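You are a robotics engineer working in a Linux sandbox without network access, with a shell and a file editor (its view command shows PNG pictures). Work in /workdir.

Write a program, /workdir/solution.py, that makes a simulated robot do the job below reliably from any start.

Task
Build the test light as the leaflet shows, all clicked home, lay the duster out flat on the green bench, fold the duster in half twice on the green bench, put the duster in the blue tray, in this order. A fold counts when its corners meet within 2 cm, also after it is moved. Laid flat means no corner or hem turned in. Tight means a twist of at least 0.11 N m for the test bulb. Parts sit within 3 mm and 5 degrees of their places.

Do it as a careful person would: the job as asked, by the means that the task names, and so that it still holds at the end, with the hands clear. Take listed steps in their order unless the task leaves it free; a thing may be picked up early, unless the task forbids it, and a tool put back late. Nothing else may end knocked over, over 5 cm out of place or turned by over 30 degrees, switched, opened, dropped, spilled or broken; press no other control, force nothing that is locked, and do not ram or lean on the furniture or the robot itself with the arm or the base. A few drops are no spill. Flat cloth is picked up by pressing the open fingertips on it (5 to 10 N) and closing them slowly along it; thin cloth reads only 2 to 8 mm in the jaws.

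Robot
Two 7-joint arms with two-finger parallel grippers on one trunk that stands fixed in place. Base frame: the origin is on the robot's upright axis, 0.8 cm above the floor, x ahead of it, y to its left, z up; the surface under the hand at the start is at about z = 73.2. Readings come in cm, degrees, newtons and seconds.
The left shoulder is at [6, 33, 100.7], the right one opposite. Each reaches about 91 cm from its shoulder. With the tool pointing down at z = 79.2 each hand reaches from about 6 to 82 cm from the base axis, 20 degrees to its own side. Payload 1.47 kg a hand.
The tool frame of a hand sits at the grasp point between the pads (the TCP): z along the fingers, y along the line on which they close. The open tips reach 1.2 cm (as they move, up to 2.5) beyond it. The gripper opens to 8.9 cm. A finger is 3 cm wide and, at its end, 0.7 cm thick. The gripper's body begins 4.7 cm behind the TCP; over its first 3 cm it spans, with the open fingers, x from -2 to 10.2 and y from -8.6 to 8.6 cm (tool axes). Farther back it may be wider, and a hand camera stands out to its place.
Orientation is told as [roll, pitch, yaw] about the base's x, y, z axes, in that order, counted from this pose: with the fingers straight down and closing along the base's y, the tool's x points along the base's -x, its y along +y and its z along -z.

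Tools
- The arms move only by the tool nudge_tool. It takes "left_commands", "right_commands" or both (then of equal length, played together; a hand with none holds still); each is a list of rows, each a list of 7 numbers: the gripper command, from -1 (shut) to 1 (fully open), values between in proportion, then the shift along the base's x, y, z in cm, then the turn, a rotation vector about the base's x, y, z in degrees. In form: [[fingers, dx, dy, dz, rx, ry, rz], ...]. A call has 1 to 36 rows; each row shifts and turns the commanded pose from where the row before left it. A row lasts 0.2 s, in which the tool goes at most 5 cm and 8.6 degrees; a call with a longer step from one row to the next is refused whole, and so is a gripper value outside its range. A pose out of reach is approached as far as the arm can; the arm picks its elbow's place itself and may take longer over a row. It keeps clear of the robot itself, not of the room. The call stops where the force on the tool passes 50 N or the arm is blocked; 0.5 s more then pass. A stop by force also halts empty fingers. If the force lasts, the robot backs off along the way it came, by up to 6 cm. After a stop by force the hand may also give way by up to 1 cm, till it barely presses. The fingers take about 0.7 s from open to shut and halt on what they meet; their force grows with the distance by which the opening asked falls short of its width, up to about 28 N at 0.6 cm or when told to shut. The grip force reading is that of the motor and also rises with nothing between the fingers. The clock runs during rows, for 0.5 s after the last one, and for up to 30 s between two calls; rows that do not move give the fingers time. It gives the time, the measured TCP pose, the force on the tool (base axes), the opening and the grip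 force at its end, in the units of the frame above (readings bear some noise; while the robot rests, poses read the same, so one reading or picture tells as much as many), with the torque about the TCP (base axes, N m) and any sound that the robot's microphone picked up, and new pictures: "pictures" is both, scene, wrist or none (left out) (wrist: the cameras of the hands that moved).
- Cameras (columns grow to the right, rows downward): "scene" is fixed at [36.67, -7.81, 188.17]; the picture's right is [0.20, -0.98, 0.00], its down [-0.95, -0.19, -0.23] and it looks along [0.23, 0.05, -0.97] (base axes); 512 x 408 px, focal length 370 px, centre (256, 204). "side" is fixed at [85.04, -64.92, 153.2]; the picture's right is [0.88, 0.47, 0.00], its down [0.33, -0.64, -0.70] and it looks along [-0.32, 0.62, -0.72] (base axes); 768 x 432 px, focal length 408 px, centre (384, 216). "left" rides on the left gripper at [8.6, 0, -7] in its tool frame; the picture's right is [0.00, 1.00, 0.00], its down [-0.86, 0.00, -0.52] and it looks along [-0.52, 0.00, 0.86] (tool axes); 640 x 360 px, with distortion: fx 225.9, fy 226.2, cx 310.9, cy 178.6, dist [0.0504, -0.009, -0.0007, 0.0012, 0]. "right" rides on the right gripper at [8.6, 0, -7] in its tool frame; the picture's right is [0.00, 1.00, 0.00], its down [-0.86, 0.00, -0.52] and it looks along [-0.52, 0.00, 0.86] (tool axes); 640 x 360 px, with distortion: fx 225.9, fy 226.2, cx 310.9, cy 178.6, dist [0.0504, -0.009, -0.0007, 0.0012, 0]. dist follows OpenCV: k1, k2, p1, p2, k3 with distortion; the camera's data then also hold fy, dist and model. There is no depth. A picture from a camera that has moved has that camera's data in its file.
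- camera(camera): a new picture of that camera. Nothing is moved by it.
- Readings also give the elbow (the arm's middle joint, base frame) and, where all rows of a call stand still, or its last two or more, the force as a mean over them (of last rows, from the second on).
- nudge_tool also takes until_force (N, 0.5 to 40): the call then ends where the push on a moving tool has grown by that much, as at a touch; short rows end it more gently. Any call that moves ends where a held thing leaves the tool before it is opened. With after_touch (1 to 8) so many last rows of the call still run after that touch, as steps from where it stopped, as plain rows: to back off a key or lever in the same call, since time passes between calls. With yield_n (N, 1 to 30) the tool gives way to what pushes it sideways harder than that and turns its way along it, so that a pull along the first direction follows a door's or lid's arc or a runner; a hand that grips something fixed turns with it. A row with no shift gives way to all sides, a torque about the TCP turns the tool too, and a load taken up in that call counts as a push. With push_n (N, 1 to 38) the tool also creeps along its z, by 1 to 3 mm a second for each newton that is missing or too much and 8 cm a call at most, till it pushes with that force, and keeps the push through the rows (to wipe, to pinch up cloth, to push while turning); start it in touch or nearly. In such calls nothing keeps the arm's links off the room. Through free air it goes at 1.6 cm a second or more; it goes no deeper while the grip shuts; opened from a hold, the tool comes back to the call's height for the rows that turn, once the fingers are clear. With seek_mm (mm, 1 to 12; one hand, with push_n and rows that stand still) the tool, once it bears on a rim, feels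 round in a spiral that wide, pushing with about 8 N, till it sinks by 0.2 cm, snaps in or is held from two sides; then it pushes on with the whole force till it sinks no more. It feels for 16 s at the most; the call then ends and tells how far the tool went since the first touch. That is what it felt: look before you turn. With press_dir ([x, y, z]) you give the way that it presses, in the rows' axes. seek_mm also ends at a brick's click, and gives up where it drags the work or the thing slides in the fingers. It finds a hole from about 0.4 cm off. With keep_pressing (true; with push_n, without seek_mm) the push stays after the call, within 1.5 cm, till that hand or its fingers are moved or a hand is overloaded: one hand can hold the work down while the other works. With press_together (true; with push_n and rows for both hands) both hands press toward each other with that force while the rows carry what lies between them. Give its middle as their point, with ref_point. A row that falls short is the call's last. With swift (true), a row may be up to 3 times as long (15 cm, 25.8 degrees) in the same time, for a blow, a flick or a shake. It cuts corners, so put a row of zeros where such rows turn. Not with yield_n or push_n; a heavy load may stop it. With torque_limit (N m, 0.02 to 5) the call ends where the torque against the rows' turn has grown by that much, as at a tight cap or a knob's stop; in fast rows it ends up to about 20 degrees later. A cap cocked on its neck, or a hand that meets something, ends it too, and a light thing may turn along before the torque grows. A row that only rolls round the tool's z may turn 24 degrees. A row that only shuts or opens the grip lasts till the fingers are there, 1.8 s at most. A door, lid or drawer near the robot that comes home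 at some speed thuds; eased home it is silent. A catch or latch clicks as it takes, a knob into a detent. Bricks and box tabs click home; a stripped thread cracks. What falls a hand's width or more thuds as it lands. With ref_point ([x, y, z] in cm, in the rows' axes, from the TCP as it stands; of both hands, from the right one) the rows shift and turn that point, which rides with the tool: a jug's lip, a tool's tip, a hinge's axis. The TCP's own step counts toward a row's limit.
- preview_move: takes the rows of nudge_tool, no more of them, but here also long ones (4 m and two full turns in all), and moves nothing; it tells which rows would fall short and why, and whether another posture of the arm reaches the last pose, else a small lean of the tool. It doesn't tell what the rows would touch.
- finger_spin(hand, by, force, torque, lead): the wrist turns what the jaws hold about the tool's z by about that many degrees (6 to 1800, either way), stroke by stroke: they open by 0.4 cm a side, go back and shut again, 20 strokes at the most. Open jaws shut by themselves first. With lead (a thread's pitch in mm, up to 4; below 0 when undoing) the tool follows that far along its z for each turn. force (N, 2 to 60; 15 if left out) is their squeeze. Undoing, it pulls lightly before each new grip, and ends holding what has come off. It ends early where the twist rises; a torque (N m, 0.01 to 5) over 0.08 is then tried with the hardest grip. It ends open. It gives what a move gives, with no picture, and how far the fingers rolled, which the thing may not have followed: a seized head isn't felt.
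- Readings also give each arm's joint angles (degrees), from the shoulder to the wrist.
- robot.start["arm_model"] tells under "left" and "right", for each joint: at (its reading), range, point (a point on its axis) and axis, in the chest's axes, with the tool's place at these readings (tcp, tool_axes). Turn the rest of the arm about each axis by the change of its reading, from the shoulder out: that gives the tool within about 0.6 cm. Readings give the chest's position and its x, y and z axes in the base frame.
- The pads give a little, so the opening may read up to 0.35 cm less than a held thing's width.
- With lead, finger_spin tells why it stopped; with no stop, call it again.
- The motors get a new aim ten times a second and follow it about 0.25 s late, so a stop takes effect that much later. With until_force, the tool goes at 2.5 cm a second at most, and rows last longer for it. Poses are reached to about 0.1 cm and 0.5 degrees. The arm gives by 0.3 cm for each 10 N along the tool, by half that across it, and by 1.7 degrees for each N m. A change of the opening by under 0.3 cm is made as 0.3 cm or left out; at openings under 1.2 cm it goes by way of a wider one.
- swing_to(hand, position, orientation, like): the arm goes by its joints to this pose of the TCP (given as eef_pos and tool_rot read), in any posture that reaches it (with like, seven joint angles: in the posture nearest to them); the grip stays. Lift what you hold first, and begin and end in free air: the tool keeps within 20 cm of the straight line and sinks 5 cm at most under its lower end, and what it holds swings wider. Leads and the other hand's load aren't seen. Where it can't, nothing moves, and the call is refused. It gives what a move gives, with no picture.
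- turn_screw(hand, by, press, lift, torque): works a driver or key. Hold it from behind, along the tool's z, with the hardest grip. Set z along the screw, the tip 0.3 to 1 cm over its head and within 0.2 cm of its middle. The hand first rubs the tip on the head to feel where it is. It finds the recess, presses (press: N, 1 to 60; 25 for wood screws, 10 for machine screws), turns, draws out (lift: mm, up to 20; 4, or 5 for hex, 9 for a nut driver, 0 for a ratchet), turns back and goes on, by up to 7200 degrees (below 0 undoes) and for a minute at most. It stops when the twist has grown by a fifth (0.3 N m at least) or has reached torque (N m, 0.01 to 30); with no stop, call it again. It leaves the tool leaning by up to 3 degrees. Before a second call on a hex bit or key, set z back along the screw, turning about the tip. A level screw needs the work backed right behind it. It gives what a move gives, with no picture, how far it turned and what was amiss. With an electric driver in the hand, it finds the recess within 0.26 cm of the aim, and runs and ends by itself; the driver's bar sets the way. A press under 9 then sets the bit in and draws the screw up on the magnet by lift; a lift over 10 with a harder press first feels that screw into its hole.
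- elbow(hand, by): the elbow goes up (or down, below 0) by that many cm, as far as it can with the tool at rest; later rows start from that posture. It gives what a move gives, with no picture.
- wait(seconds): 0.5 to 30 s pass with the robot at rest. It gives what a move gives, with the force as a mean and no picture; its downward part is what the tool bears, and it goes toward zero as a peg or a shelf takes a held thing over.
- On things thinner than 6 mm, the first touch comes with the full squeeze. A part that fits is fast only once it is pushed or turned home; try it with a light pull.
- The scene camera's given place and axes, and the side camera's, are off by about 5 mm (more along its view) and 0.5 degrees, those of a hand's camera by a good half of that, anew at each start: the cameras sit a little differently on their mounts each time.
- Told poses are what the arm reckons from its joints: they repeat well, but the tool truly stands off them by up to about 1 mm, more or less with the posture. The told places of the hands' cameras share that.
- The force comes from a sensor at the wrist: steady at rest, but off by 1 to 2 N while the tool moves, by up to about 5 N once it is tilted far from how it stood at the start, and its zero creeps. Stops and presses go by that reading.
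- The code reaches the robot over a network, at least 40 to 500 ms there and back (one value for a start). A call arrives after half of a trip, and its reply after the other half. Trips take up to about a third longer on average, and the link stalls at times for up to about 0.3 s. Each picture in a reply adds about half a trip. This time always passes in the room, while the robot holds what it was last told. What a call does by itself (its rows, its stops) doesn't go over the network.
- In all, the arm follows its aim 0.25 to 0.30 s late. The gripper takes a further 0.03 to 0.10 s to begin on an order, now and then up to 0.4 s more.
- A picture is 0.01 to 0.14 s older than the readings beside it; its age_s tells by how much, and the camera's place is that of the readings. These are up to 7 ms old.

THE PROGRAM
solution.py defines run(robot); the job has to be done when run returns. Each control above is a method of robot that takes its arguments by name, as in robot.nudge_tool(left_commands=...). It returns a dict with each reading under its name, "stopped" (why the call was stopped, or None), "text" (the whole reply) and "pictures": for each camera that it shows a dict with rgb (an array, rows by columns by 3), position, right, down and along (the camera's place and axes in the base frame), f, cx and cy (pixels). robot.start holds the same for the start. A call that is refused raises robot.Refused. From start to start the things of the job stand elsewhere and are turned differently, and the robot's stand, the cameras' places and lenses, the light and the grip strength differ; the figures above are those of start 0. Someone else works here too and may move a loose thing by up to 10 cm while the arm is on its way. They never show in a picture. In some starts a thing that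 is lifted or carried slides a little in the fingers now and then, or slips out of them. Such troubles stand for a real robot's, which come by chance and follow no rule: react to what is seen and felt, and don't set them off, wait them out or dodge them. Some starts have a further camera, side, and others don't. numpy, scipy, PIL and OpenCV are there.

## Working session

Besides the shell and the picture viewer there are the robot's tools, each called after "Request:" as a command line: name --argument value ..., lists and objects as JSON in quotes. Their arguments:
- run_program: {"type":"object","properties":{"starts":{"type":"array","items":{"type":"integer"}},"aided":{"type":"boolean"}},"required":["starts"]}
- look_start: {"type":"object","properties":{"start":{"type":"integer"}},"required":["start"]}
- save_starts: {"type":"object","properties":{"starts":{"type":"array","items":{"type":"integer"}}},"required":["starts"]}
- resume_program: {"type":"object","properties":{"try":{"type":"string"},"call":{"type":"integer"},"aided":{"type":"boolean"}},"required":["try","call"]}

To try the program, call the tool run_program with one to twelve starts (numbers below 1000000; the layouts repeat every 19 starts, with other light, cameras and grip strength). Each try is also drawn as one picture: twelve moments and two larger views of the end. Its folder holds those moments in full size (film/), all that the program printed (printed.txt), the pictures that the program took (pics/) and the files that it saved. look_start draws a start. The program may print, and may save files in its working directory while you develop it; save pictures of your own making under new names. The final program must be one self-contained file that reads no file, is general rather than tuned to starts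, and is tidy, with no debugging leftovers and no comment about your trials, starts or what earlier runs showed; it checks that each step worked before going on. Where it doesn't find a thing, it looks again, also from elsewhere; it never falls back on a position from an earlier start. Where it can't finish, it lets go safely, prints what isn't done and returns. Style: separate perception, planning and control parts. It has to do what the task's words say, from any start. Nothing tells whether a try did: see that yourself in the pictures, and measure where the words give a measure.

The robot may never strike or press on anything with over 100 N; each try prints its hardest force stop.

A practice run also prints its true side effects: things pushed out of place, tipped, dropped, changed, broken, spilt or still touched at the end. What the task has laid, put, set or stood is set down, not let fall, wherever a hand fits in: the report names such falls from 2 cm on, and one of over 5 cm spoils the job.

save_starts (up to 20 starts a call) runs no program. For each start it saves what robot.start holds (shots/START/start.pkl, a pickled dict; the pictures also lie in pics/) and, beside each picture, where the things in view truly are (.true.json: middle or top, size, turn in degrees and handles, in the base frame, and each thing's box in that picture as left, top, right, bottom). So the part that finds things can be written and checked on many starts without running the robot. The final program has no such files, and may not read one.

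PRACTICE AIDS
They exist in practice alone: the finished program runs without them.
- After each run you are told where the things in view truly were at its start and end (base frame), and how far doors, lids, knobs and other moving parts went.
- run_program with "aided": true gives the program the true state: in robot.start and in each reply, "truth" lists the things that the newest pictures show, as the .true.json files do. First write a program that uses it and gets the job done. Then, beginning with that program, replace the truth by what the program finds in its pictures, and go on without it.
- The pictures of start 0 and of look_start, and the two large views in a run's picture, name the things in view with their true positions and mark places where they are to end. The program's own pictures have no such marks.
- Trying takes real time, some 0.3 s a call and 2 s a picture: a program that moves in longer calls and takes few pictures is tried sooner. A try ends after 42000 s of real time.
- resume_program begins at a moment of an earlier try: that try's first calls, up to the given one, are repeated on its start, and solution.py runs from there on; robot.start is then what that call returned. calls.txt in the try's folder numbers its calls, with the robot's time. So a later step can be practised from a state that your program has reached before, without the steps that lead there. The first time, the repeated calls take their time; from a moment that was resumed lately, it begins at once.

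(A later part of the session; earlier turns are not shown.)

View /workdir/m.png

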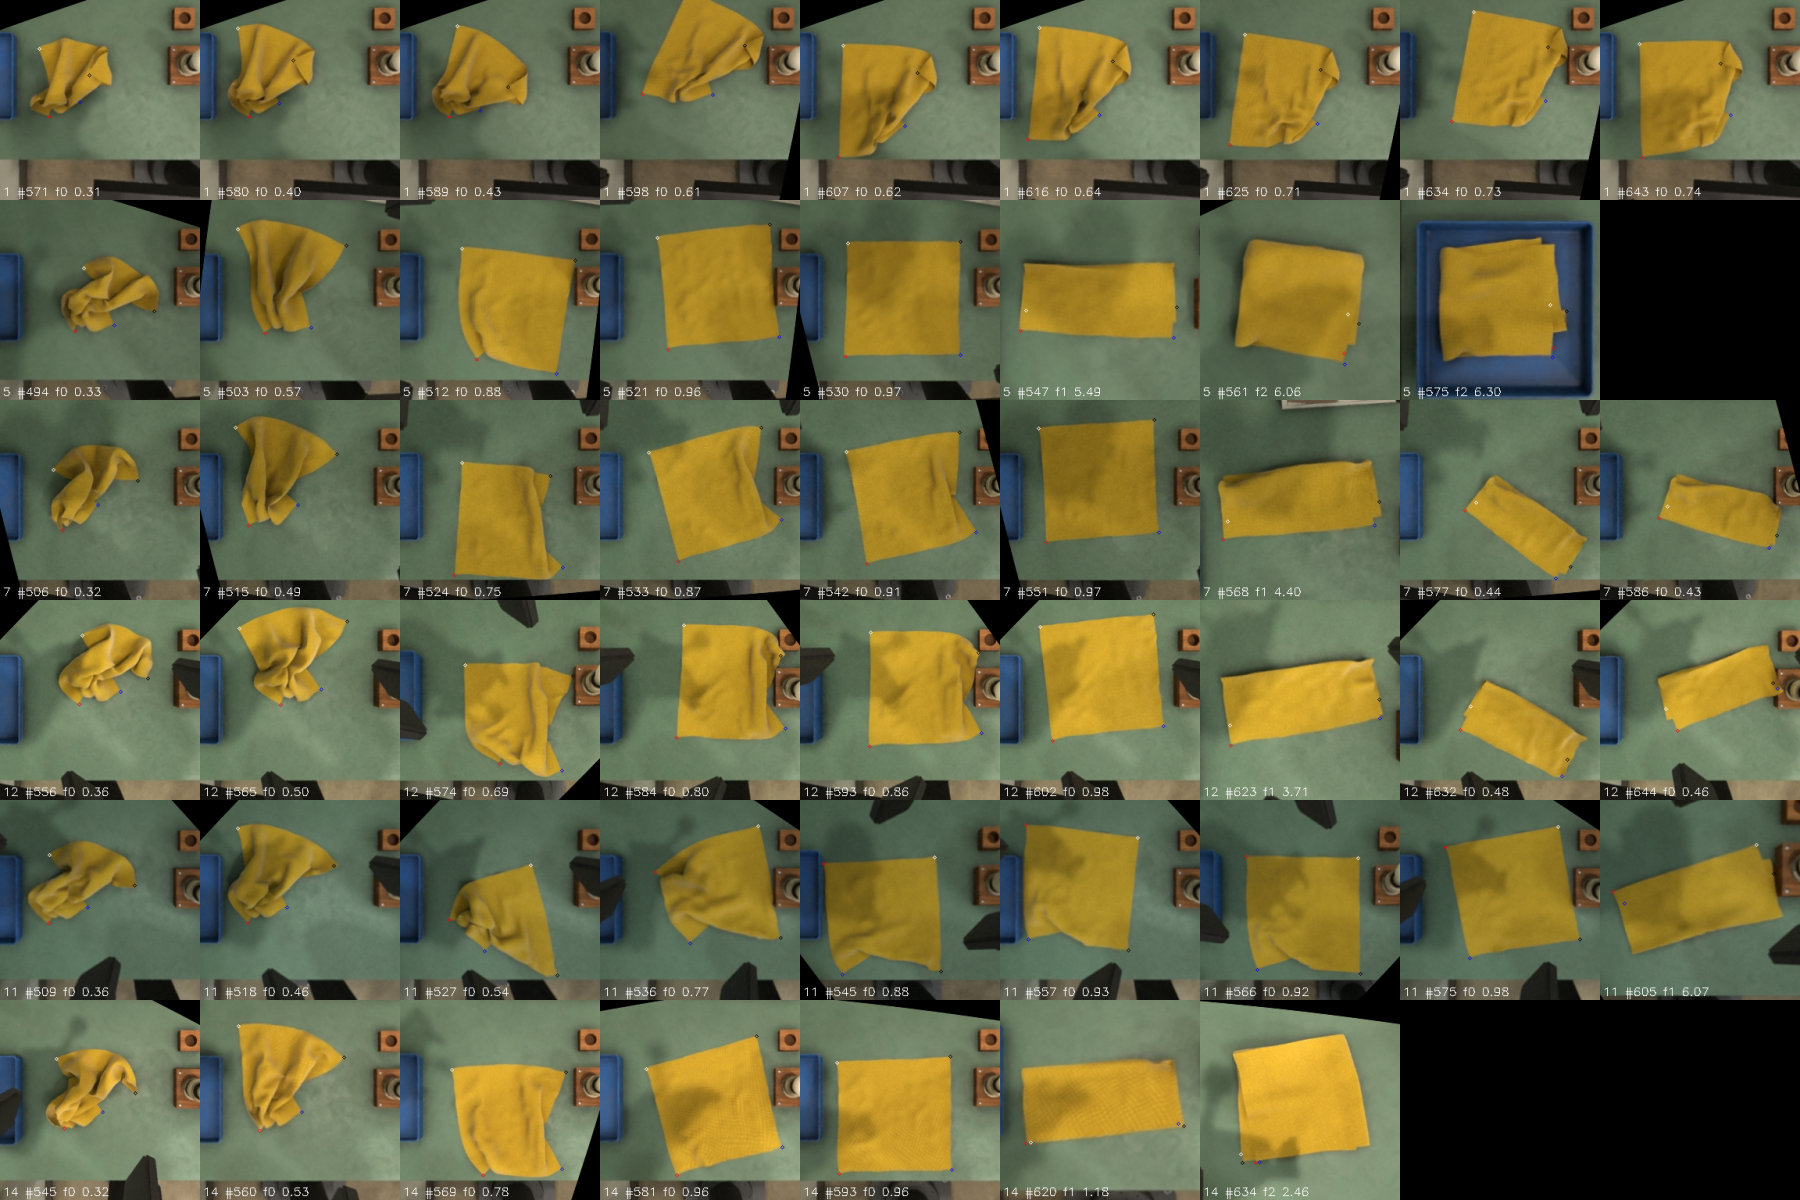

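```bash
cd /workdir; for k in 1 11 14 3 9 17 18 15; do echo "== $k"; sed -n '/folder/,$p' runs/071_start$k/log.txt | grep -v ' f0 0\.[0-8]' | cut -c1-170 | uniq -f3 | head -14; done; echo; grep -n -i -B2 -A12 'inspect.*t bulb' runs/071_start10/log.txt | cut -c1-150 | head -60
```

```text
== 1
1037 folder #568 [-8.   25.19] [-2.56 54.37] [-22.5 -60. ] [49.5 70. ]
1386 look 1 #760 f0 0.90 v105 0 a0.90 [-4.4 28. ] 
1403 look 1 #769 f0 0.94 v106 0 a0.95 [-5.  26.8] 
1420 look 1 #778 f0 0.90 v107 0 a0.91 [-1.9 22.2] 
1436 look 1 #787 f0 0.93 v108 0 a0.94 [-4.5 24.6] 
1450 look 1 #796 f0 0.98 v109 1 a0.98 [-3.1 25.4] 
1468 look 1 #805 f0 0.98 v110 1 a0.98 [-4.6 24.3] 
1486 look 1 #814 f0 0.98 v111 1 a0.98 [-7.1 26.6] 
1507 look 1 #823 f0 0.98 v112 1 a0.99 [-8.7 24.8] 
1562  pinch #831 [('l', 0.29), ('r', 0.22)]
1562  lay [-1. -0.] [(92, 0), (92, 14)] c8.3
1604 look 1 #840 f1 2.03 v114 1 a0.97 [-8.9 24.9] [13.  11.8] [29.  27.7] [[-5.3, -15.3], [-5.4, 12.2], [-5.4, 14.1], [-5.4, -13.3]]
1625  pinch #846 [('l', 0.79)]
1655  pinch #850 [('l', 0.29)]
== 11
 825 folder #503 [-3.   26.62] [-2.3  54.24] [-22.5 -60. ] [49.  70.5]
 927 look 11 #557 f0 0.93 v89 0 a0.92 [ 0.6 31.5] 
 942 look 11 #566 f0 0.92 v90 0 a0.93 [-5.8 25.4] 
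 958 look 11 #575 f0 0.98 v91 1 a0.98 [-1.1 23.3] 
 997  pinch #583 [('l', 0.93), ('r', 0.18)]
1024  pinch #587 [('l', 1.07)]
1055  pinch #591 [('l', 1.04)]
1110  pinch #595 [('l', 0.22)]
1110  lay [-1.  -0.2] [(100, 0), (100, 14)] c6.5
1141 look 11 #605 f1 6.07 v93 0 a0.94 [-4.9 22.6] [ 4.7 11.9] [27.  27.4] [[-6.0, -14.6], [-3.5, -13.2], [-0.6, 14.1], [-6.5, 12.6]]
2155 PRINT #973 Stopped because the duster won't take its shape. Not done: lay the duster flat, fold it twice and put it in the tray.
== 14
 913 folder #542 [-3.   26.69] [-2.62 54.38] [-22.5 -60. ] [49. 69.]
 982 look 14 #581 f0 0.96 v97 0 a0.96 [-4.5 23. ] 
1000 look 14 #593 f0 0.96 v99 1 a0.96 [-6.7 27.9] 
1044  pinch #601 [('l', 0.24), ('r', 0.29)]
1044  lay [1. 0.] [(92, 0), (92, 0)] c0.5
1097 look 14 #620 f1 1.18 v104 1 a0.96 [-6.1 27.7] [13.4 11.7] [28.2 27.3] [[-6.6, 13.8], [-5.4, -13.7], [-6.0, -14.7], [-6.5, 13.0]]
1118  pinch #626 [('l', 0.24)]
1118  lay [ 0.1 -1. ] [(7, 0)] c0.5
1151 look 14 #634 f2 2.46 v106 1 a1.05 [-6.1 26.7] [13.2 13.7] [15.2 13.6] [[-6.8, 6.2], [-6.8, 5.7], [-6.7, 7.8], [-5.6, 7.8]]
1179  pinch #640 [('l', 0.84)]
1216    # 642 nudge_tool STOPPED stopped in row 1 (left hand): the held thing left the tool; the commanded pose is now the measured one
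1271  pinch #645 [('l', 1.01)]
1310  pinch #649 [('l', 1.03)]
1392  pinch #653 [('l', 0.53)]
== 3
1115 folder #730 [-6.   26.78] [-2.38 54.56] [-22.5 -60. ] [50.5 69. ]
1626 PRINT #1042 The duster: there is no clear way for the hand; looking again.
1628 PRINT #1042 Stopped because the duster won't take its shape. Not done: lay the duster flat, fold it twice and put it in the tray.
== 9
 926 folder #607 [-3.   26.62] [-2.38 54.25] [-22.5 -60. ] [49.  68.5]
1065 look 9 #685 f0 0.98 v116 1 a0.98 [-2.5 23.7] 
1108  pinch #693 [('l', 0.23), ('r', 0.31)]
1108  lay [-1.  -0.1] [(98, 0), (98, 7)] c4.9
1140 look 9 #703 f1 5.50 v118 1 a0.92 [-5.4 23.1] [12.6 13.3] [27.3 26.7] [[-0.5, 14.0], [-6.0, 13.9], [-6.7, -13.7], [-1.2, -13.2]]
1161  pinch #709 [('l', 1.01)]
1183  pinch #713 [('l', 0.82)]
1222  pinch #717 [('l', 1.01)]
1271  pinch #721 [('l', 0.43)]
1271  lay [-0.2  1. ] [(9, 0)] c0.0
1311 look 9 #729 f2 7.63 v120 1 a0.99 [-5.5 26.8] [14.7 12.7] [13.  11.9] [[0.4, 6.5], [-5.8, 6.0], [-7.2, 6.6], [-1.4, 6.7]]
1405  pinch #735 [('l', 0.86)]
1415    # 737 nudge_tool STOPPED stopped in row 1 (left hand): the held thing left the tool; the commanded pose is now the measured one
1442  pinch #740 [('l', 1.17)]
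== 17
 813 folder #467 [-3.   26.72] [-2.56 54.44] [-22.5 -60. ] [48. 68.]
 937 PRINT #548 Stopped because the duster is nowhere to be seen. Not done: lay the duster flat, fold it twice and put it in the tray.
== 18
 792 folder #471 [-3.   26.69] [-2.38 54.38] [-22.5 -60. ] [49.5 69.5]
 869 PRINT #522 Stopped because the duster is nowhere to be seen. Not done: lay the duster flat, fold it twice and put it in the tray.
== 15
 807 folder #544 [-3.   26.59] [-2.31 54.19] [-22.5 -60. ] [50.  69.5]
 873 look 15 #574 f0 0.93 v90 0 a0.94 [-0.5 21.4] 
 885 look 15 #583 f0 0.95 v91 1 a0.95 [-6.1 28.4] 
 922  pinch #591 [('l', 0.97), ('r', 0.28)]
 956  pinch #595 [('l', 0.81)]
1013  pinch #599 [('l', 0.28)]
1013  lay [-1.  -0.1] [(94, 0), (94, 0)] c2.0
1049 look 15 #608 f1 2.78 v93 0 a0.96 [-9.7 28. ] [11.9 11.6] [28.7 27.3] [[-4.8, -14.8], [-6.5, 12.7], [-5.7, 15.0], [-6.2, -12.3]]
1889 PRINT #964 Stopped because the duster won't take its shape. Not done: lay the duster flat, fold it twice and put it in the tray.

17- 226 inspect #124 v30 t ring True [0.01 5.39 4.79] t8 y1 true [0.02 5.28 4.85] t0
18- 226 STATE ring #124 t236
19: 235 inspect #130 v32 t bulb True [-10.13   8.39   1.93] t80 y-122 true [-10.23   8.34   1.95] t80
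20- 236  plan right 37>54 w4.5 o6.3 grip[0.43 2.04 6.39] to [0.  5.2]
21- 248  took #137 4.21
22- 257  over #141 v34 [-0.    0.02  2.94] true [-0.36  4.42 10.95] t2
23- 305  set True 4 [-0.45 -0.33 -1.99] [-0.08 -0.11  1.5 ]
24- 309    #147 heard: thud, thud
25- 311    #148 heard: thud
26: 339 inspect #168 v39 t bulb False [0.   5.2  8.64] t0 y60 true [ 12.61  27.11 -72.05] t80
27- 360 survey #181 v43 False [('bulb', 14, -2), ('itch', 14, -2), ('idge', 5, 13), ('inal', 7, -14), ('neon', -6, -1)]
28: 365 inspect #184 v44 t bulb False [14.06 -1.65  3.89] t0 y-90 true [ 12.61  27.11 -72.05] t80
29- 425 survey #222 v56 True [('itch', 14, -2), ('idge', 5, 13), ('inal', 7, -14), ('neon', -6, -1)]
30- 495 survey #259 v68 True [('bulb', 13, -3), ('itch', 0, 5), ('idge', 5, 13), ('inal', 7, -14), ('neon', -6, -1)]
31: 507 inspect #262 v69 t bulb False [13.03 -2.63  1.93] t80 y32 true [ 12.57  27.   -71.95] t80
32- 507 PRINT #262 Stopped because the test bulb is nowhere to be seen. Not done: fit the test bulb; fit the switch; fit the fuse bridge; fit the prob
```

```bash
cd /workdir; python dev/tops.py 9 071_start3 071_start9 071_start17 071_start18 071_start15 071_start15:9 071_start1:21; cat dev/ch.py | head -120
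```

```text
_TOP=[0]
def corners(F): return apply(inverse(F),TRUTH['duster']['own_corners'])
def save_top(im,tag):
    cv2.putText(im,tag,(3,345),0,0.45,(255,255,255),1); cv2.imwrite('top%02d.png'%_TOP[0],im); _TOP[0]+=1
def top_image(v,c,half=22):
    k=176/half; P=at_height(grid(np.array(c)-half,np.array(c)+half-1/k,1/k),.2)
    im=v.sample(v.rgb,P)[::-1,::-1,::-1].copy(); return im,k
def survey(l,c,tag,H=40,half=22):
    if l.asked<8: l.move(raised(l.aim,1),opening=8.88)
    cand=[];cost=[]
    for da in range(-140,141,20):
        for ln in (18,10,0):
            a=l.outward(c)+da; R=attitude(a,heading(a)*ln); cand.append(pose_of(np.r_[c+heading(a)*H*np.tan(np.radians(18-ln)),H]-R@[8.56,0,-7],R)); cost.append(abs(da)/60+(18-ln)/5)
    cand=np.array(cand); q,ok=l.arm.solve(l.frame@cand); ok&=apply(inverse(l.frame),l.arm.chain(q)[1][:,3])[:,1]<55
    l.swing(cand[np.argmin(np.where(ok,cost,99))]); v=l.view(); keep(v,'top')
    im,k=top_image(v,c,half); C=corners(l.frame)
    for i,p in enumerate(C):
        o=(int((c[1]+half-p[1])*k),int((c[0]+half-p[0])*k)); cv2.circle(im,o,2,(0,0,255),1); cv2.putText(im,'%d'%i,(o[0]+5,o[1]),0,0.35,(255,0,0),1)
    save_top(im,'%s %s open %.2f'%(start_id(),tag,TRUTH['duster']['lies_open'])); log(tag,'t%.0f'%l.link.reading['clock'],TRUTH['duster']['lies_open'],C.round(1).tolist()); survey.v=v; return C
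def snap(h,tag):
    v=h.view(); save_top(cv2.resize(v.rgb[::-1,::-1,::-1][80:230,254:404],(352,352),interpolation=cv2.INTER_CUBIC),tag+' w%.2f'%h.opening); log(tag,h.opening,corners(h.frame).round(1).tolist())
def scene(L,F,c,tag):
    p=L.call('camera',camera='scene')['pictures']['scene']; v=View(p,inverse(F)@View.told_pose(p))
    save_top(cv2.resize(cv2.getRectSubPix(v.rgb[...,::-1].copy(),(200,200),tuple(v.project(c))),(352,352),interpolation=cv2.INTER_CUBIC),tag)
def both(hands,*stations,step=4.5,opening=None,**o):
    ways=[[h.aim] for h in hands]
    for st in stations:
        n=max(len(h.way(w[-1],p,step)) for h,w,p in zip(hands,ways,st))
        for h,w,p in zip(hands,ways,st): w+=h.way(w[-1],p,step,n)
    rows={}
    for h,w in zip(hands,ways): h.commanded=h.frame@w[-1]; rows[h.side+'_commands']=[h.row(a,b,opening) for a,b in zip(w,w[1:])]
    for i in range(0,len(ways[0])-1,36):
        x=hands[0].link.call('nudge_tool',**{k:v[i:i+36] for k,v in rows.items()},**o)
        if x['stopped']: raise Mishap(x['stopped'])
    if 'reach' in x['text']: log(extra(x)[:200])
    return x
def facing(h,p,closing):
    a=bearing(closing)+90
    return a if abs(wrap(a-h.outward(p)))<=90 else a+180
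def pinch(h,p,R,w,push=6,n=5):
    h.move(tipp([*p,5],R,w),tipp([*p,.5],R,w),opening=w)
    h.fingers(w,w,*np.linspace(w,1.2,n),0,0,push_n=push); log('pinch',h.side,h.opening,h.pose[:3,3]-[*p,0])
def lift(h,dz): h.move(raised(h.aim,dz))
def easy(h,p,az,w=0,lean=(0,0)):
    out=heading(h.outward(p)); cand=np.array([tipp(p,attitude(az,np.array(lean)+out*a),w) for a in sorted(range(-40,61,5),key=abs)])
    ok=h.arm.solve(h.frame@cand)[1]
    if not ok.any(): raise Mishap('no pose %s'%p)
    return cand[np.argmax(ok)]
def slide(h,p,d,push=5,w=1.5,step=1.2,az=None,z=.6):
    p=np.array(p[:2],float); d=np.array(d,float)
    if az is None: az=facing(h,p,[d[1],-d[0]])
    P=easy(h,[*p,z],az,w); t=time.time()
    h.move(raised(P,6),P,opening=w); n=int(np.ceil(length(d)/step))
    x=h.play([h.row(np.eye(4),np.eye(4))]*3+[h.row(np.eye(4),pose_of([*d/n,0]))]*n,push_n=push)
    log('slide',h.pose[:3,3]-P[:3,3],h.read('wrist_force'),'%.0f'%(time.time()-t),x['stopped']); h.move(raised(h.pose,7))
CELL=.25
def cloth_mask(v,c,half=27):
    P=grid(np.array(c)-half,np.array(c)+half,CELL); hsv=cv2.cvtColor(v.sample(v.rgb,at_height(P,.3)),cv2.COLOR_RGB2HSV)
    m=(hsv[...,0]>17)&(hsv[...,0]<33)&(hsv[...,1]>140); m=ndimage.binary_opening(m); lab,n=ndimage.label(m)
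    return P,ndimage.binary_fill_holes(lab==np.argmax(np.bincount(lab.ravel())[1:])+1)
def ready(l,r):
    r.swing(easy(r,[*(r.shoulder[:2]+heading(-10)*38),24],-10)); l.move(pose_of([-8,22,24],l.pose[:3,:3])); l.swing(easy(l,[-8,22,22],l.outward([-8,22])))
def sorted_corners(F):
    C=corners(F)[:,:2]; c=C.mean(0)
    return [C[np.argmax((C-c)@s)] for s in((-1,1),(-1,-1),(1,1),(1,-1))]  # NL NR FL FR
def peek(h,p,az,lean,dist,tag,crop=130):
    """oblique close look at p; the camera stands on side az of it"""
    R=attitude(az,-heading(az)*lean); d=R@unit([-.35,0,.94]); P=pose_of(np.array(p)-d*dist-R@[8.56,0,-7],R)
    if h.asked<8: h.move(raised(h.aim,.5),opening=8.88)
    h.swing(P); v=h.view(); keep(v,'peek')
    save_top(cv2.resize(cv2.getRectSubPix(v.rgb[...,::-1].copy(),(2*crop,2*crop),tuple(v.project(p)))[::-1,::-1],(352,352),interpolation=cv2.INTER_CUBIC),tag)

def pinch2(hs,ps,Rs,w,push=6,n=5):
    both(hs,[tipp([*p,5],R,w) for p,R in zip(ps,Rs)],[tipp([*p,.4+1.5*abs(R[2,0])],R,w) for p,R in zip(ps,Rs)],opening=w)
    ws=[w,w,*np.linspace(w,1.2,n),0]
    x=hs[0].link.call('nudge_tool',**{h.side+'_commands':[h.row(np.eye(4),np.eye(4),v) for v in ws] for h in hs},push_n=push)
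    for h in hs: h.commanded=None
    log('pinch',[(h.opening,h.read('wrist_force')[2]) for h in hs])
def fold1(L,l,r,F,depth=1.3,inset=3.2,over=0,sweep=3,low=.8,w=3.5,lean=0):
    NL,NR,FL,FR=sorted_corners(F); hs=(l,r)
    along=unit(FL+FR-NL-NR); across=unit(NL-NR+FL-FR); az=bearing(along)
    p=[NL+along*(depth-1.5)-across*inset,NR+along*(depth-1.5)+across*inset]
    q=[FL+along*over-across*inset,FR+along*over+across*inset]
    for h,a in zip(hs,p): h.swing(easy(h,[*a,16],az))
    pinch2(hs,p,[attitude(az,along*lean)]*2,w)
    st=[]
    for t in np.linspace(0,1,9)[1:]:
        s=(1-np.cos(np.pi*t))/2; z=low*s+9.5*np.sin(np.pi*t)
        st.append([easy(h,[*(a+(b-a)*s),z],az) for h,a,b in zip(hs,p,q)])
    both(hs,*st[:1],step=2.5); snap(l,'up'); both(hs,*st[1:],step=2.5)
    snap(l,'end')
    both(hs,st[-1],st[-1],opening=w); snap(l,'open')
    both(hs,[easy(h,[*(b+along*sweep),low],az,w) for h,b in zip(hs,q)],step=1); snap(l,'swept')
    both(hs,[easy(h,[*(b+along*sweep),8],az,w) for h,b in zip(hs,q)],[easy(h,[*(b-along*4),16],az,w) for h,b in zip(hs,q)])
    r.swing(easy(r,[*(r.shoulder[:2]+heading(-10)*38),24],-10))
    return (NL+NR+3*FL+3*FR)/8
def zfold(L,hs,F,ps,along,azs,ends,depth=1.9,w=3.5,run=19,hang=24.5,see=True,low=.6):
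    """ps pinch points; ends(): the bottom edge's places under each hand"""
    for h,a,b in zip(hs,ps,azs): h.swing(easy(h,[*a,16],b))
    pinch2(hs,ps,[easy(h,[*a,0],b)[:3,:3] for h,a,b in zip(hs,ps,azs)],w)
    at=lambda s,z:[easy(h,[*(a+along*s),z],b) for h,a,b in zip(hs,ps,azs)]
    c=np.mean(ps,0)+along*8
    both(hs,at(0,3),at(2,12),at(1,hang+1.5),step=3)
    if see: sideview(L,F,[*c,10],'hang')
    both(hs,at(7,hang-1.2),at(13,hang-5),at(run,hang-13),step=2)
    if see: sideview(L,F,[*c,10],'laid')
    both(hs,at(run-4,8),at(run-9,4.5),step=2)
    snap(hs[0],'back'); qs=[e+along*depth for e in ends()]
    both(hs,[easy(h,[*q,2.5],b) for h,q,b in zip(hs,qs,azs)],step=2); snap(hs[0],'over'); qs=[e+along*depth for e in ends()]
    both(hs,[easy(h,[*q,low],b) for h,q,b in zip(hs,qs,azs)],step=2)
    L.call('nudge_tool',**{h.side+'_commands':[h.row(np.eye(4),np.eye(4),v) for v in(1.3,2.5,4,5)] for h in hs})
    for h in hs: h.commanded=None
    snap(hs[0],'open')
    both(hs,[easy(h,[*q,8],b,w) for h,q,b in zip(hs,qs,azs)],[easy(h,[*q,16],b,w) for h,q,b in zip(hs,qs,azs)])
def sideview(L,F,c,tag):
    p=L.call('camera',camera='side')['pictures']['side']; v=View(p,inverse(F)@View.told_pose(p))
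    save_top(cv2.resize(cv2.getRectSubPix(v.rgb[...,::-1].copy(),(180,180),tuple(v.project(c))),(352,352),interpolation=cv2.INTER_CUBIC),tag); log(tag,corners(F).round(1).tolist())
def park(r): r.swing(easy(r,[*(r.shoulder[:2]+heading(-10)*38),24],-10))
def midfold(L,hs,F,ps,along,azs,w=4.5,hang=12,run=15,lean=30,push=6,see=True):
    for h,a,b in zip(hs,ps,azs): h.swing(easy(h,[*a,14],b))
```

View /workdir/m.png

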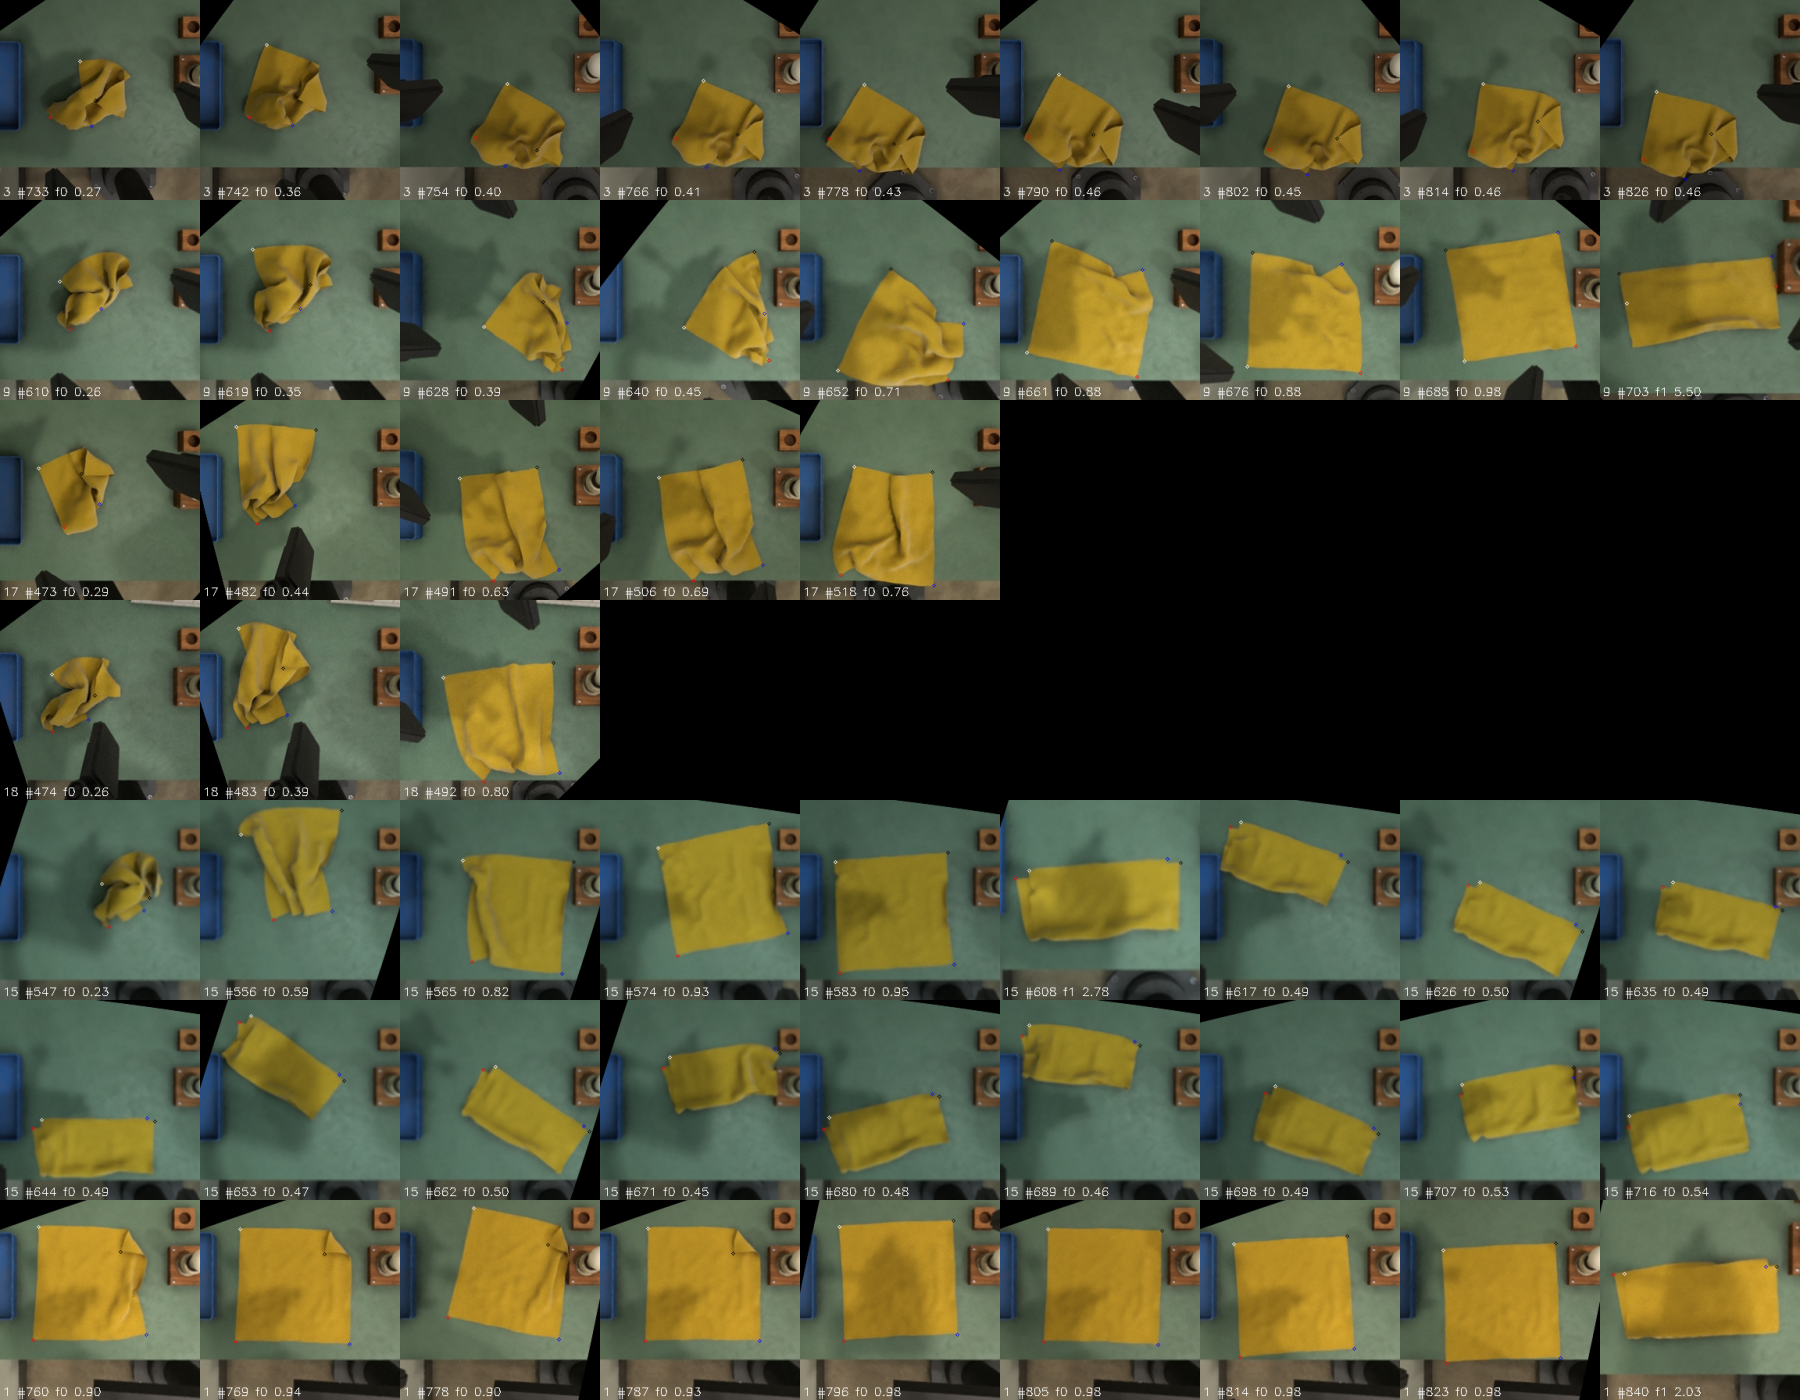

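```bash
cd /workdir; cat dev/pv.py | head -30; cat > /tmp/a.py <<'E'
import sys; sys.path.insert(0,'/workdir/dev')
from pv import *
import glob
ims=[]
for k in (17,18):
    for f in sorted(glob.glob(f'/workdir/runs/071_start{k}/v/*.pkl'))[-8:][:4]:
        v=loadv(f); ims.append(cv2.resize(v.rgb[...,::-1],(400,225))); print(k,v.eye.round(),azimuth_and_lean(v.tool))
for f in sorted(glob.glob(f'/workdir/runs/071_start10/v/*.pkl'))[32:36]:
    v=loadv(f); ims.append(cv2.resize(v.rgb[...,::-1],(400,225)))
cv2.imwrite('/workdir/m.png',np.vstack([np.hstack(ims[i:i+4]) for i in (0,4,8)]))
E
python /tmp/a.py; sed -n '136,152p' runs/071_start10/calls.txt | cut -c1-200; cat src/75_build.py
```

```text
import sys,glob; sys.path.insert(0,'dev'); from lib import *; from mont import mont
TN={HOLDER:'bulb holder',RING:'skirt ring',BULB:'test bulb',SWITCH:'switch module',FUSE:'fuse bridge',PROBE:'probe terminal',NEON:'pilot neon'}
def calibrated(s):
    V=[loadv(f) for f in sorted(glob.glob(f'runs/059_start{s}/v/*.pkl'))]
    B,m=calibrate(V[:7],V[0].d['mount'])
    for v in V[7:]: v.tool=inverse(B)@v.tool; v.pose=v.tool@m
    return V,V[0].d['frame']@B
def true_pose(p,T,F):
    t=T[TN[p]]; return p.resting(apply(inverse(F),t['centre']),t['yaw']-bearing(F[:3,0])+(90 if p is FUSE else 0),t['tilt'])
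def outline(v,pieces,n=None,size=200,im=None):
    c=np.concatenate(pieces); w=v.window(c,8); n=max(w[2:]); w=(w[0]-(n-w[2])//2,w[1]-(n-w[3])//2,n,n)
    im=cv2.resize(cut_out(v.rgb[...,::-1].copy() if im is None else im,w),(size,size),interpolation=cv2.INTER_CUBIC)
    m=cv2.resize(v.silhouette(pieces,w),(size,size),interpolation=cv2.INTER_LINEAR)>.5
    cv2.drawContours(im,cv2.findContours(m.astype(np.uint8),cv2.RETR_LIST,cv2.CHAIN_APPROX_NONE)[0],-1,(0,255,255),1); return im
IDX={HOLDER:[7],RING:[8],BULB:[9],SWITCH:[10],FUSE:[11,12,13],PROBE:[14,15,16],NEON:[17,18,19]}
PAL=dict(green=(0,110,0),blue=(255,0,0),red=(0,0,255),yellow=(0,255,255),wood=(0,120,255),brown=(200,0,200),black=(255,255,0),pale=(255,255,255))
def labels(v):
    im=np.zeros(v.rgb.shape); n=np.zeros(v.rgb.shape[:2])
    for k,m in v.colours.items(): im+=m[...,None]*PAL[k]; n+=m
    return (im/np.maximum(n,1)[...,None]).astype(np.uint8)
17 [-2. 28. 39.] (np.float64(20.846778701743094), array([ 35.69, -12.63]))
17 [ 0. 32. 42.] (np.float64(25.556575009190336), array([36.73, -9.6 ]))
17 [ 8. 39. 43.] (np.float64(45.64498584641747), array([12.44, 12.7 ]))
17 [ 7. 39. 43.] (np.float64(45.22736231799072), array([12.51, 12.61]))
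18 [-2. 28. 39.] (np.float64(24.247077822345105), array([ 36.81, -10.26]))
18 [-4. 26. 42.] (np.float64(21.618359277371905), array([ 36.19, -11.98]))
18 [-4. 26. 45.] (np.float64(21.634723063819678), array([ 36.22, -12.  ]))
18 [-4. 26. 45.] (np.float64(21.626495140644813), array([ 36.22, -11.99]))
136 261.9 s nudge_tool
137 263.4 s nudge_tool
138 266.9 s swing_to
139 268.3 s nudge_tool
140 269.7 s wait
141 270.1 s camera
142 272.6 s nudge_tool
143 274.1 s nudge_tool
144 291.6 s nudge_tool
145 309.3 s nudge_tool
146 311.3 s nudge_tool
147 312.8 s nudge_tool
148 315.2 s nudge_tool
149 317.6 s swing_to
150 319.4 s nudge_tool
151 320.8 s wait
152 321.2 s camera
class Builder:
    """Fits the parts of the test light, one after another."""

    def __init__(self, cell):
        self.cell, self.scene, self.sounds = cell, cell.scene, cell.link.sounds
        reaches = [length(hand.shoulder[:2] - HOLDER.seat[:2, 3]) for hand in cell.hands]
        self.main = cell.left if reaches[0] < reaches[1] and reaches[1] > 64 else cell.right
        self.hand, self.doubted, self.heard = cell.use(self.main), [], 0

    def fit(self, part):
        """Works on the part until it is home. One that twice won't click is taken out of its seat and set in again."""
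        just_seated, tries = False, 0
        for _ in self.cell.rounds(16):
            try:
                if not just_seated or part in (RING, BULB):
                    self.locate(part)
                just_seated = False
                if is_in_seat(part, self.scene.poses[part]) and tries < 2:
                    tries += 1
                    self.secure(part)
                    return
                if part is BULB and tries:
                    break
                just_seated, tries = self.advance(part), 0
            except Mishap as mishap:
                print(f"The {part.name}: {mishap}; looking again.")
                self.hand.let_go()
        raise Failure(f"the {part.name} can't be fitted")

    def locate(self, part):
        """Looks closely where the part should be and, if it isn't there, ever more widely."""
        searches = ((None, False), (self.hand, False), (self.hand, True), (self.cell.other(self.hand), True))
        for hand, wide in searches:
            if hand:
                self.hand = self.cell.use(hand)
                self.cell.survey(hand, wide)
            if part in self.scene.poses and self.inspect(part):
                return
        raise Failure(f"the {part.name} is nowhere to be seen")

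    def inspect(self, part):
        """Takes close views until it is clear how the part lies. False if it isn't there."""
        pose, views = self.scene.poses[part], []
        on_board = support(part.middle(pose)) > 0
        for side in (None, 0, 180, 90, -90):
            middle = part.middle(pose)
            if not side:
                toward = bearing(pose[:3, 2]) if abs(pose[2, 2]) < 0.7 else self.hand.outward(middle) + 180
            direction = UP if side is None else at_height(heading(toward + side), 1)
            around = slab(*[part.size.max() + 1] * 2, -1, 1) + middle
            try:
                views.append(self.cell.look(self.hand, around, 12.5 + part.size.max() * 0.7, direction))
            except Mishap:
                continue
            finder = self.scene.finder(part, views)
            if on_board and len(views) == 1:
                continue
            if is_in_seat(part, pose):
                seated = finder.refine(pose, resting=False, stride=0.2)
                if is_in_seat(part, seated) and finder.quality(seated) > 0.6:
                    self.scene.poses[part] = seated
                    return True
            resting, margin = finder.fit(middle)
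            if len(views) > 1 and (on_board or finder.quality(resting) < 0.75):
                free = max((finder.refine(finder.refine(guess), resting=False) for guess in (pose, resting)), key=finder.overlap)
                if finder.overlap(free) > 1.05 * finder.overlap(resting):
                    resting, margin = free, 1
            pose = resting
            if finder.quality(pose) < 0.4:
                return False
            top_is_known = len(views) > 2 or not part.is_marked or finder.marks(pose) > 0.3
            if len(views) > 1 and top_is_known and margin > 0.025 and finder.quality(pose) > 0.7:
                break
        self.scene.poses[part] = pose
        return bool(views) and finder.quality(pose) > 0.55

    def advance(self, part):
        """Brings the part one step nearer to its seat with whichever hand can, and tells whether it is in it now."""
        hand, plan = next(((hand, plan) for hand, plan in self.options(part) if plan is not None), (None, None))
        if plan is None:
            del self.scene.poses[part]
            raise Mishap("there is no way to take it")
        if hand is not self.hand:
            self.hand = self.cell.use(hand)
        elif isinstance(plan, Transfer):
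            return self.carry(part, plan)
        else:
            self.drag(part, *plan)
        return False

    def options(self, part):
        """Hands, each with what it can do for the part or with None, the most useful first."""
        hands = self.hand, self.cell.other(self.hand)
        planners = [TransferPlanner(self.scene, hand, part, self.scene.poses[part]) for hand in hands]
        for next_hand, planner in itertools.product((self.main, self.cell.other(self.main)), planners):
            yield planner.hand, planner.step(next_hand)
        for hand in hands:
            yield hand, plan_drag(self.scene, hand, part)
        for planner in planners:
            yield planner.hand, next(planner.relocations(self.main), None)

    def drag(self, part, start, end):
        hand = self.hand
        hand.travel(self.scene.space(), raised(start, 3), 0)
        hand.rest()
        hand.touch(start, 0.3, 0.3)
        hand.bear(4)
        hand.nudge((end - start)[:3, 3], count=8)
        hand.move(raised(hand.pose, 3), step=1)
        self.scene.poses[part] = shifted(self.scene.poses[part], (end - start)[:3, 3] / 2)

    def carry(self, part, transfer):
        """Takes the part, sets it down and tells whether that was in its seat. If it won't go there, it is put back."""
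        hand, space = self.hand, self.scene.space(without=[part])
        self.take(part, transfer)
        load = apply(inverse(transfer.grip), part.skin[::4])
        for goal, into_seat in ((transfer.goal, transfer.into_seat), (transfer.start, False)):
            place, depth = goal @ transfer.grip, part.seat_depth * into_seat
            hand.travel(space, raised(place, depth + 1.5), load=load)
            hand.rest()
            self.check_grip(transfer)
            self.heard = len(self.sounds)
            if self.set_down(part, place, into_seat):
                self.check_grip(transfer)
                hand.fingers(hand.opening + 0.4, *[transfer.width + 0.9] * 2)
                self.scene.poses[part] = goal
                hand.move(raised(hand.pose, 3.5), step=1.5)
                return into_seat
            hand.move(raised(hand.pose, 3), step=1.5)
        raise Mishap("it can't be set down")

    def take(self, part, transfer):
        """Grips the part and lifts it. A last look may call that off once, if the part seems to have moved."""
        hand, pick = self.hand, transfer.start @ transfer.grip
        hand.travel(self.scene.space(), raised(pick, 3.5), transfer.opening)
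        hand.rest()
        finder = self.scene.finder(part, [hand.view()])
        pose = finder.refine(transfer.start, stride=0.2)
        has_moved = finder.quality(pose) < 0.35 or length((pose @ transfer.grip - pick)[:3, 3]) > 0.5
        if has_moved and not any(length(part.middle(transfer.start) - place) < 0.3 for place in self.doubted):
            self.doubted.append(part.middle(transfer.start))
            raise Mishap("it has moved")
        if hand.touch(pick, 0, 0.3, force=5, step=0.5) > 0.3:
            raise Mishap("the fingers met something")
        hand.fingers(transfer.width + 0.4, 0, 0)
        self.check_grip(transfer)
        hand.move(raised(pick, 3.5), step=1.5)

    def check_grip(self, transfer):
        if not 0.72 * transfer.width < self.hand.opening < transfer.width + 0.35:
            raise Mishap("it isn't in the fingers")

    def set_down(self, part, place, into_seat):
        """Lowers the held part until it bears, and tells whether it got to its place."""
        hand, enough = self.hand, {RING: 0.75, BULB: 1.1}.get(part, 0.36)
        height = hand.touch(place, 1, 0.3, force=2.5)
        if not into_seat:
            return height < 1.2
        for spiral in (4, 8):
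            if height > enough:
                hand.fingers(0, 0, 0, push_n=10, seek_mm=spiral, press_dir=[0, 0, -1])
                before, height = height, hand.pose[2, 3] - place[2, 3]
                if before - height > 0.5 * part.seat_depth:
                    return True
        return height < enough

    def secure(self, part):
        """Clicks or screws home a part that stands in its seat."""
        self.hand = self.cell.use(self.main)
        if part is BULB:
            self.screw_in()
        elif part is not RING:
            self.press_home(part)
        self.scene.poses[part] = TIGHT_BULB if part is BULB else part.seat
        self.scene.fitted.append(part)
        self.heard = len(self.sounds)

    def last_catch(self, since=0):
        """How a catch was last heard to go."""
        return ([None] + self.sounds[since:])[-1]

    def press_home(self, part):
        """Sets the fingertips on the part's top and pushes until it has clicked."""
        hand, opening = self.hand, 1.4 * (part is HOLDER)
        press = plan_press(self.scene.space([part], board=False), hand, apply(part.seat, UP * part.size[2]), opening)
        hand.travel(self.scene.space(), raised(press, 2), opening)
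        hand.rest()
        if not -0.45 < hand.touch(press, 0.6, 0.3) < 0.55:
            raise Mishap("it doesn't stand in its seat")
        hand.bear(41, until=lambda: self.last_catch(self.heard) == "snap")
        hand.bear(3)
        hand.move(raised(hand.pose, 2.5), step=1.5)
        if self.last_catch(self.heard) != "snap":
            raise Mishap("it didn't click home")

    def screw_in(self):
        """Turns the bulb stroke by stroke until it resists a firm twist, and leaves the holder's catch shut."""
        hand = self.hand
        globe, lowest = apply(BULB.seat, UP * GLOBE_HEIGHT), TIGHT_BULB[2, 3] + GLOBE_HEIGHT
        globe[2] = np.clip(apply(self.scene.poses[BULB], UP * GLOBE_HEIGHT)[2], lowest, globe[2])
        stroke = plan_stroke(self.scene.space(without=[BULB]), hand, globe)
        middle, angle = stroke[len(stroke) // 2], 8 * (len(stroke) - 1)
        self.centre_bulb(globe, stroke)
        for _ in self.cell.rounds(1100 // angle + 4):
            self.grip_bulb(globe, stroke[0], 16)
            height = hand.pose[2, 3]
            stop = hand.nudge(-UP * BULB_PITCH * angle / 360, -UP * angle, len(stroke) - 1, torque_limit=0.08)
            globe[2] = max(globe[2] - height + hand.pose[2, 3], lowest)
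            self.release_bulb()
            self.latch_holder(middle)
            if "torque" in stop:
                is_tight = self.wring(globe, middle)
                if self.latch_holder(middle) and is_tight:
                    hand.move(raised(hand.pose, 4), step=1.5)
                    return
        raise Mishap("it doesn't get tight")

    def centre_bulb(self, globe, stroke):
        """Rights a bulb that leans in the holder by turning the loosely closed fingers round it."""
        hand, ends = self.hand, globe_grip(globe + 0.2 * UP, stroke[[-1, 0]])
        hand.travel(self.scene.space(), ends[0], 8)
        hand.fingers(7, 6, 5.4, 4.9, 4.9)
        hand.nudge(twist=UP * 8 * (len(stroke) - 1), count=len(stroke) - 1)

    def grip_bulb(self, globe, rotation, push, until=lambda: False):
        hand = self.hand
        hand.move(globe_grip(globe, rotation))
        hand.rest()
        hand.fingers(4.8, 0, 0)
        if abs(hand.opening - 2 * GLOBE_RADIUS) > 0.5:
            raise Mishap("it isn't in the fingers")
        hand.bear(push, until)

    def release_bulb(self):
        self.hand.bear(0)
        self.hand.fingers(6, 6)

    def wring(self, globe, rotation):
        """Turns the bulb on in small steps, and tells whether it took clearly more twist than counts as tight."""
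        self.grip_bulb(globe, rotation, 24)
        twists = [0]
        while len(twists) < 13 and sum(twists[-2:]) < 3.2 * TIGHT_TWIST:
            self.hand.nudge(twist=-UP * 2.5)
            twists.append(self.hand.twist)
        self.release_bulb()
        return np.mean(twists[-2:]) > 1.3 * TIGHT_TWIST

    def latch_holder(self, rotation):
        """Turning the bulb may spring the holder's catch. This shuts it, with the fingertips on the skirt ring."""
        over_ring = apply(RING.seat, UP * (RING.size[2] + 1.8))
        for angle in (0, 40, -40):
            if self.last_catch() == "pop":
                self.grip_bulb(over_ring, turn(UP * angle) @ rotation, 41, until=lambda: self.last_catch() == "snap")
                self.release_bulb()
        return self.last_catch() == "snap"
```

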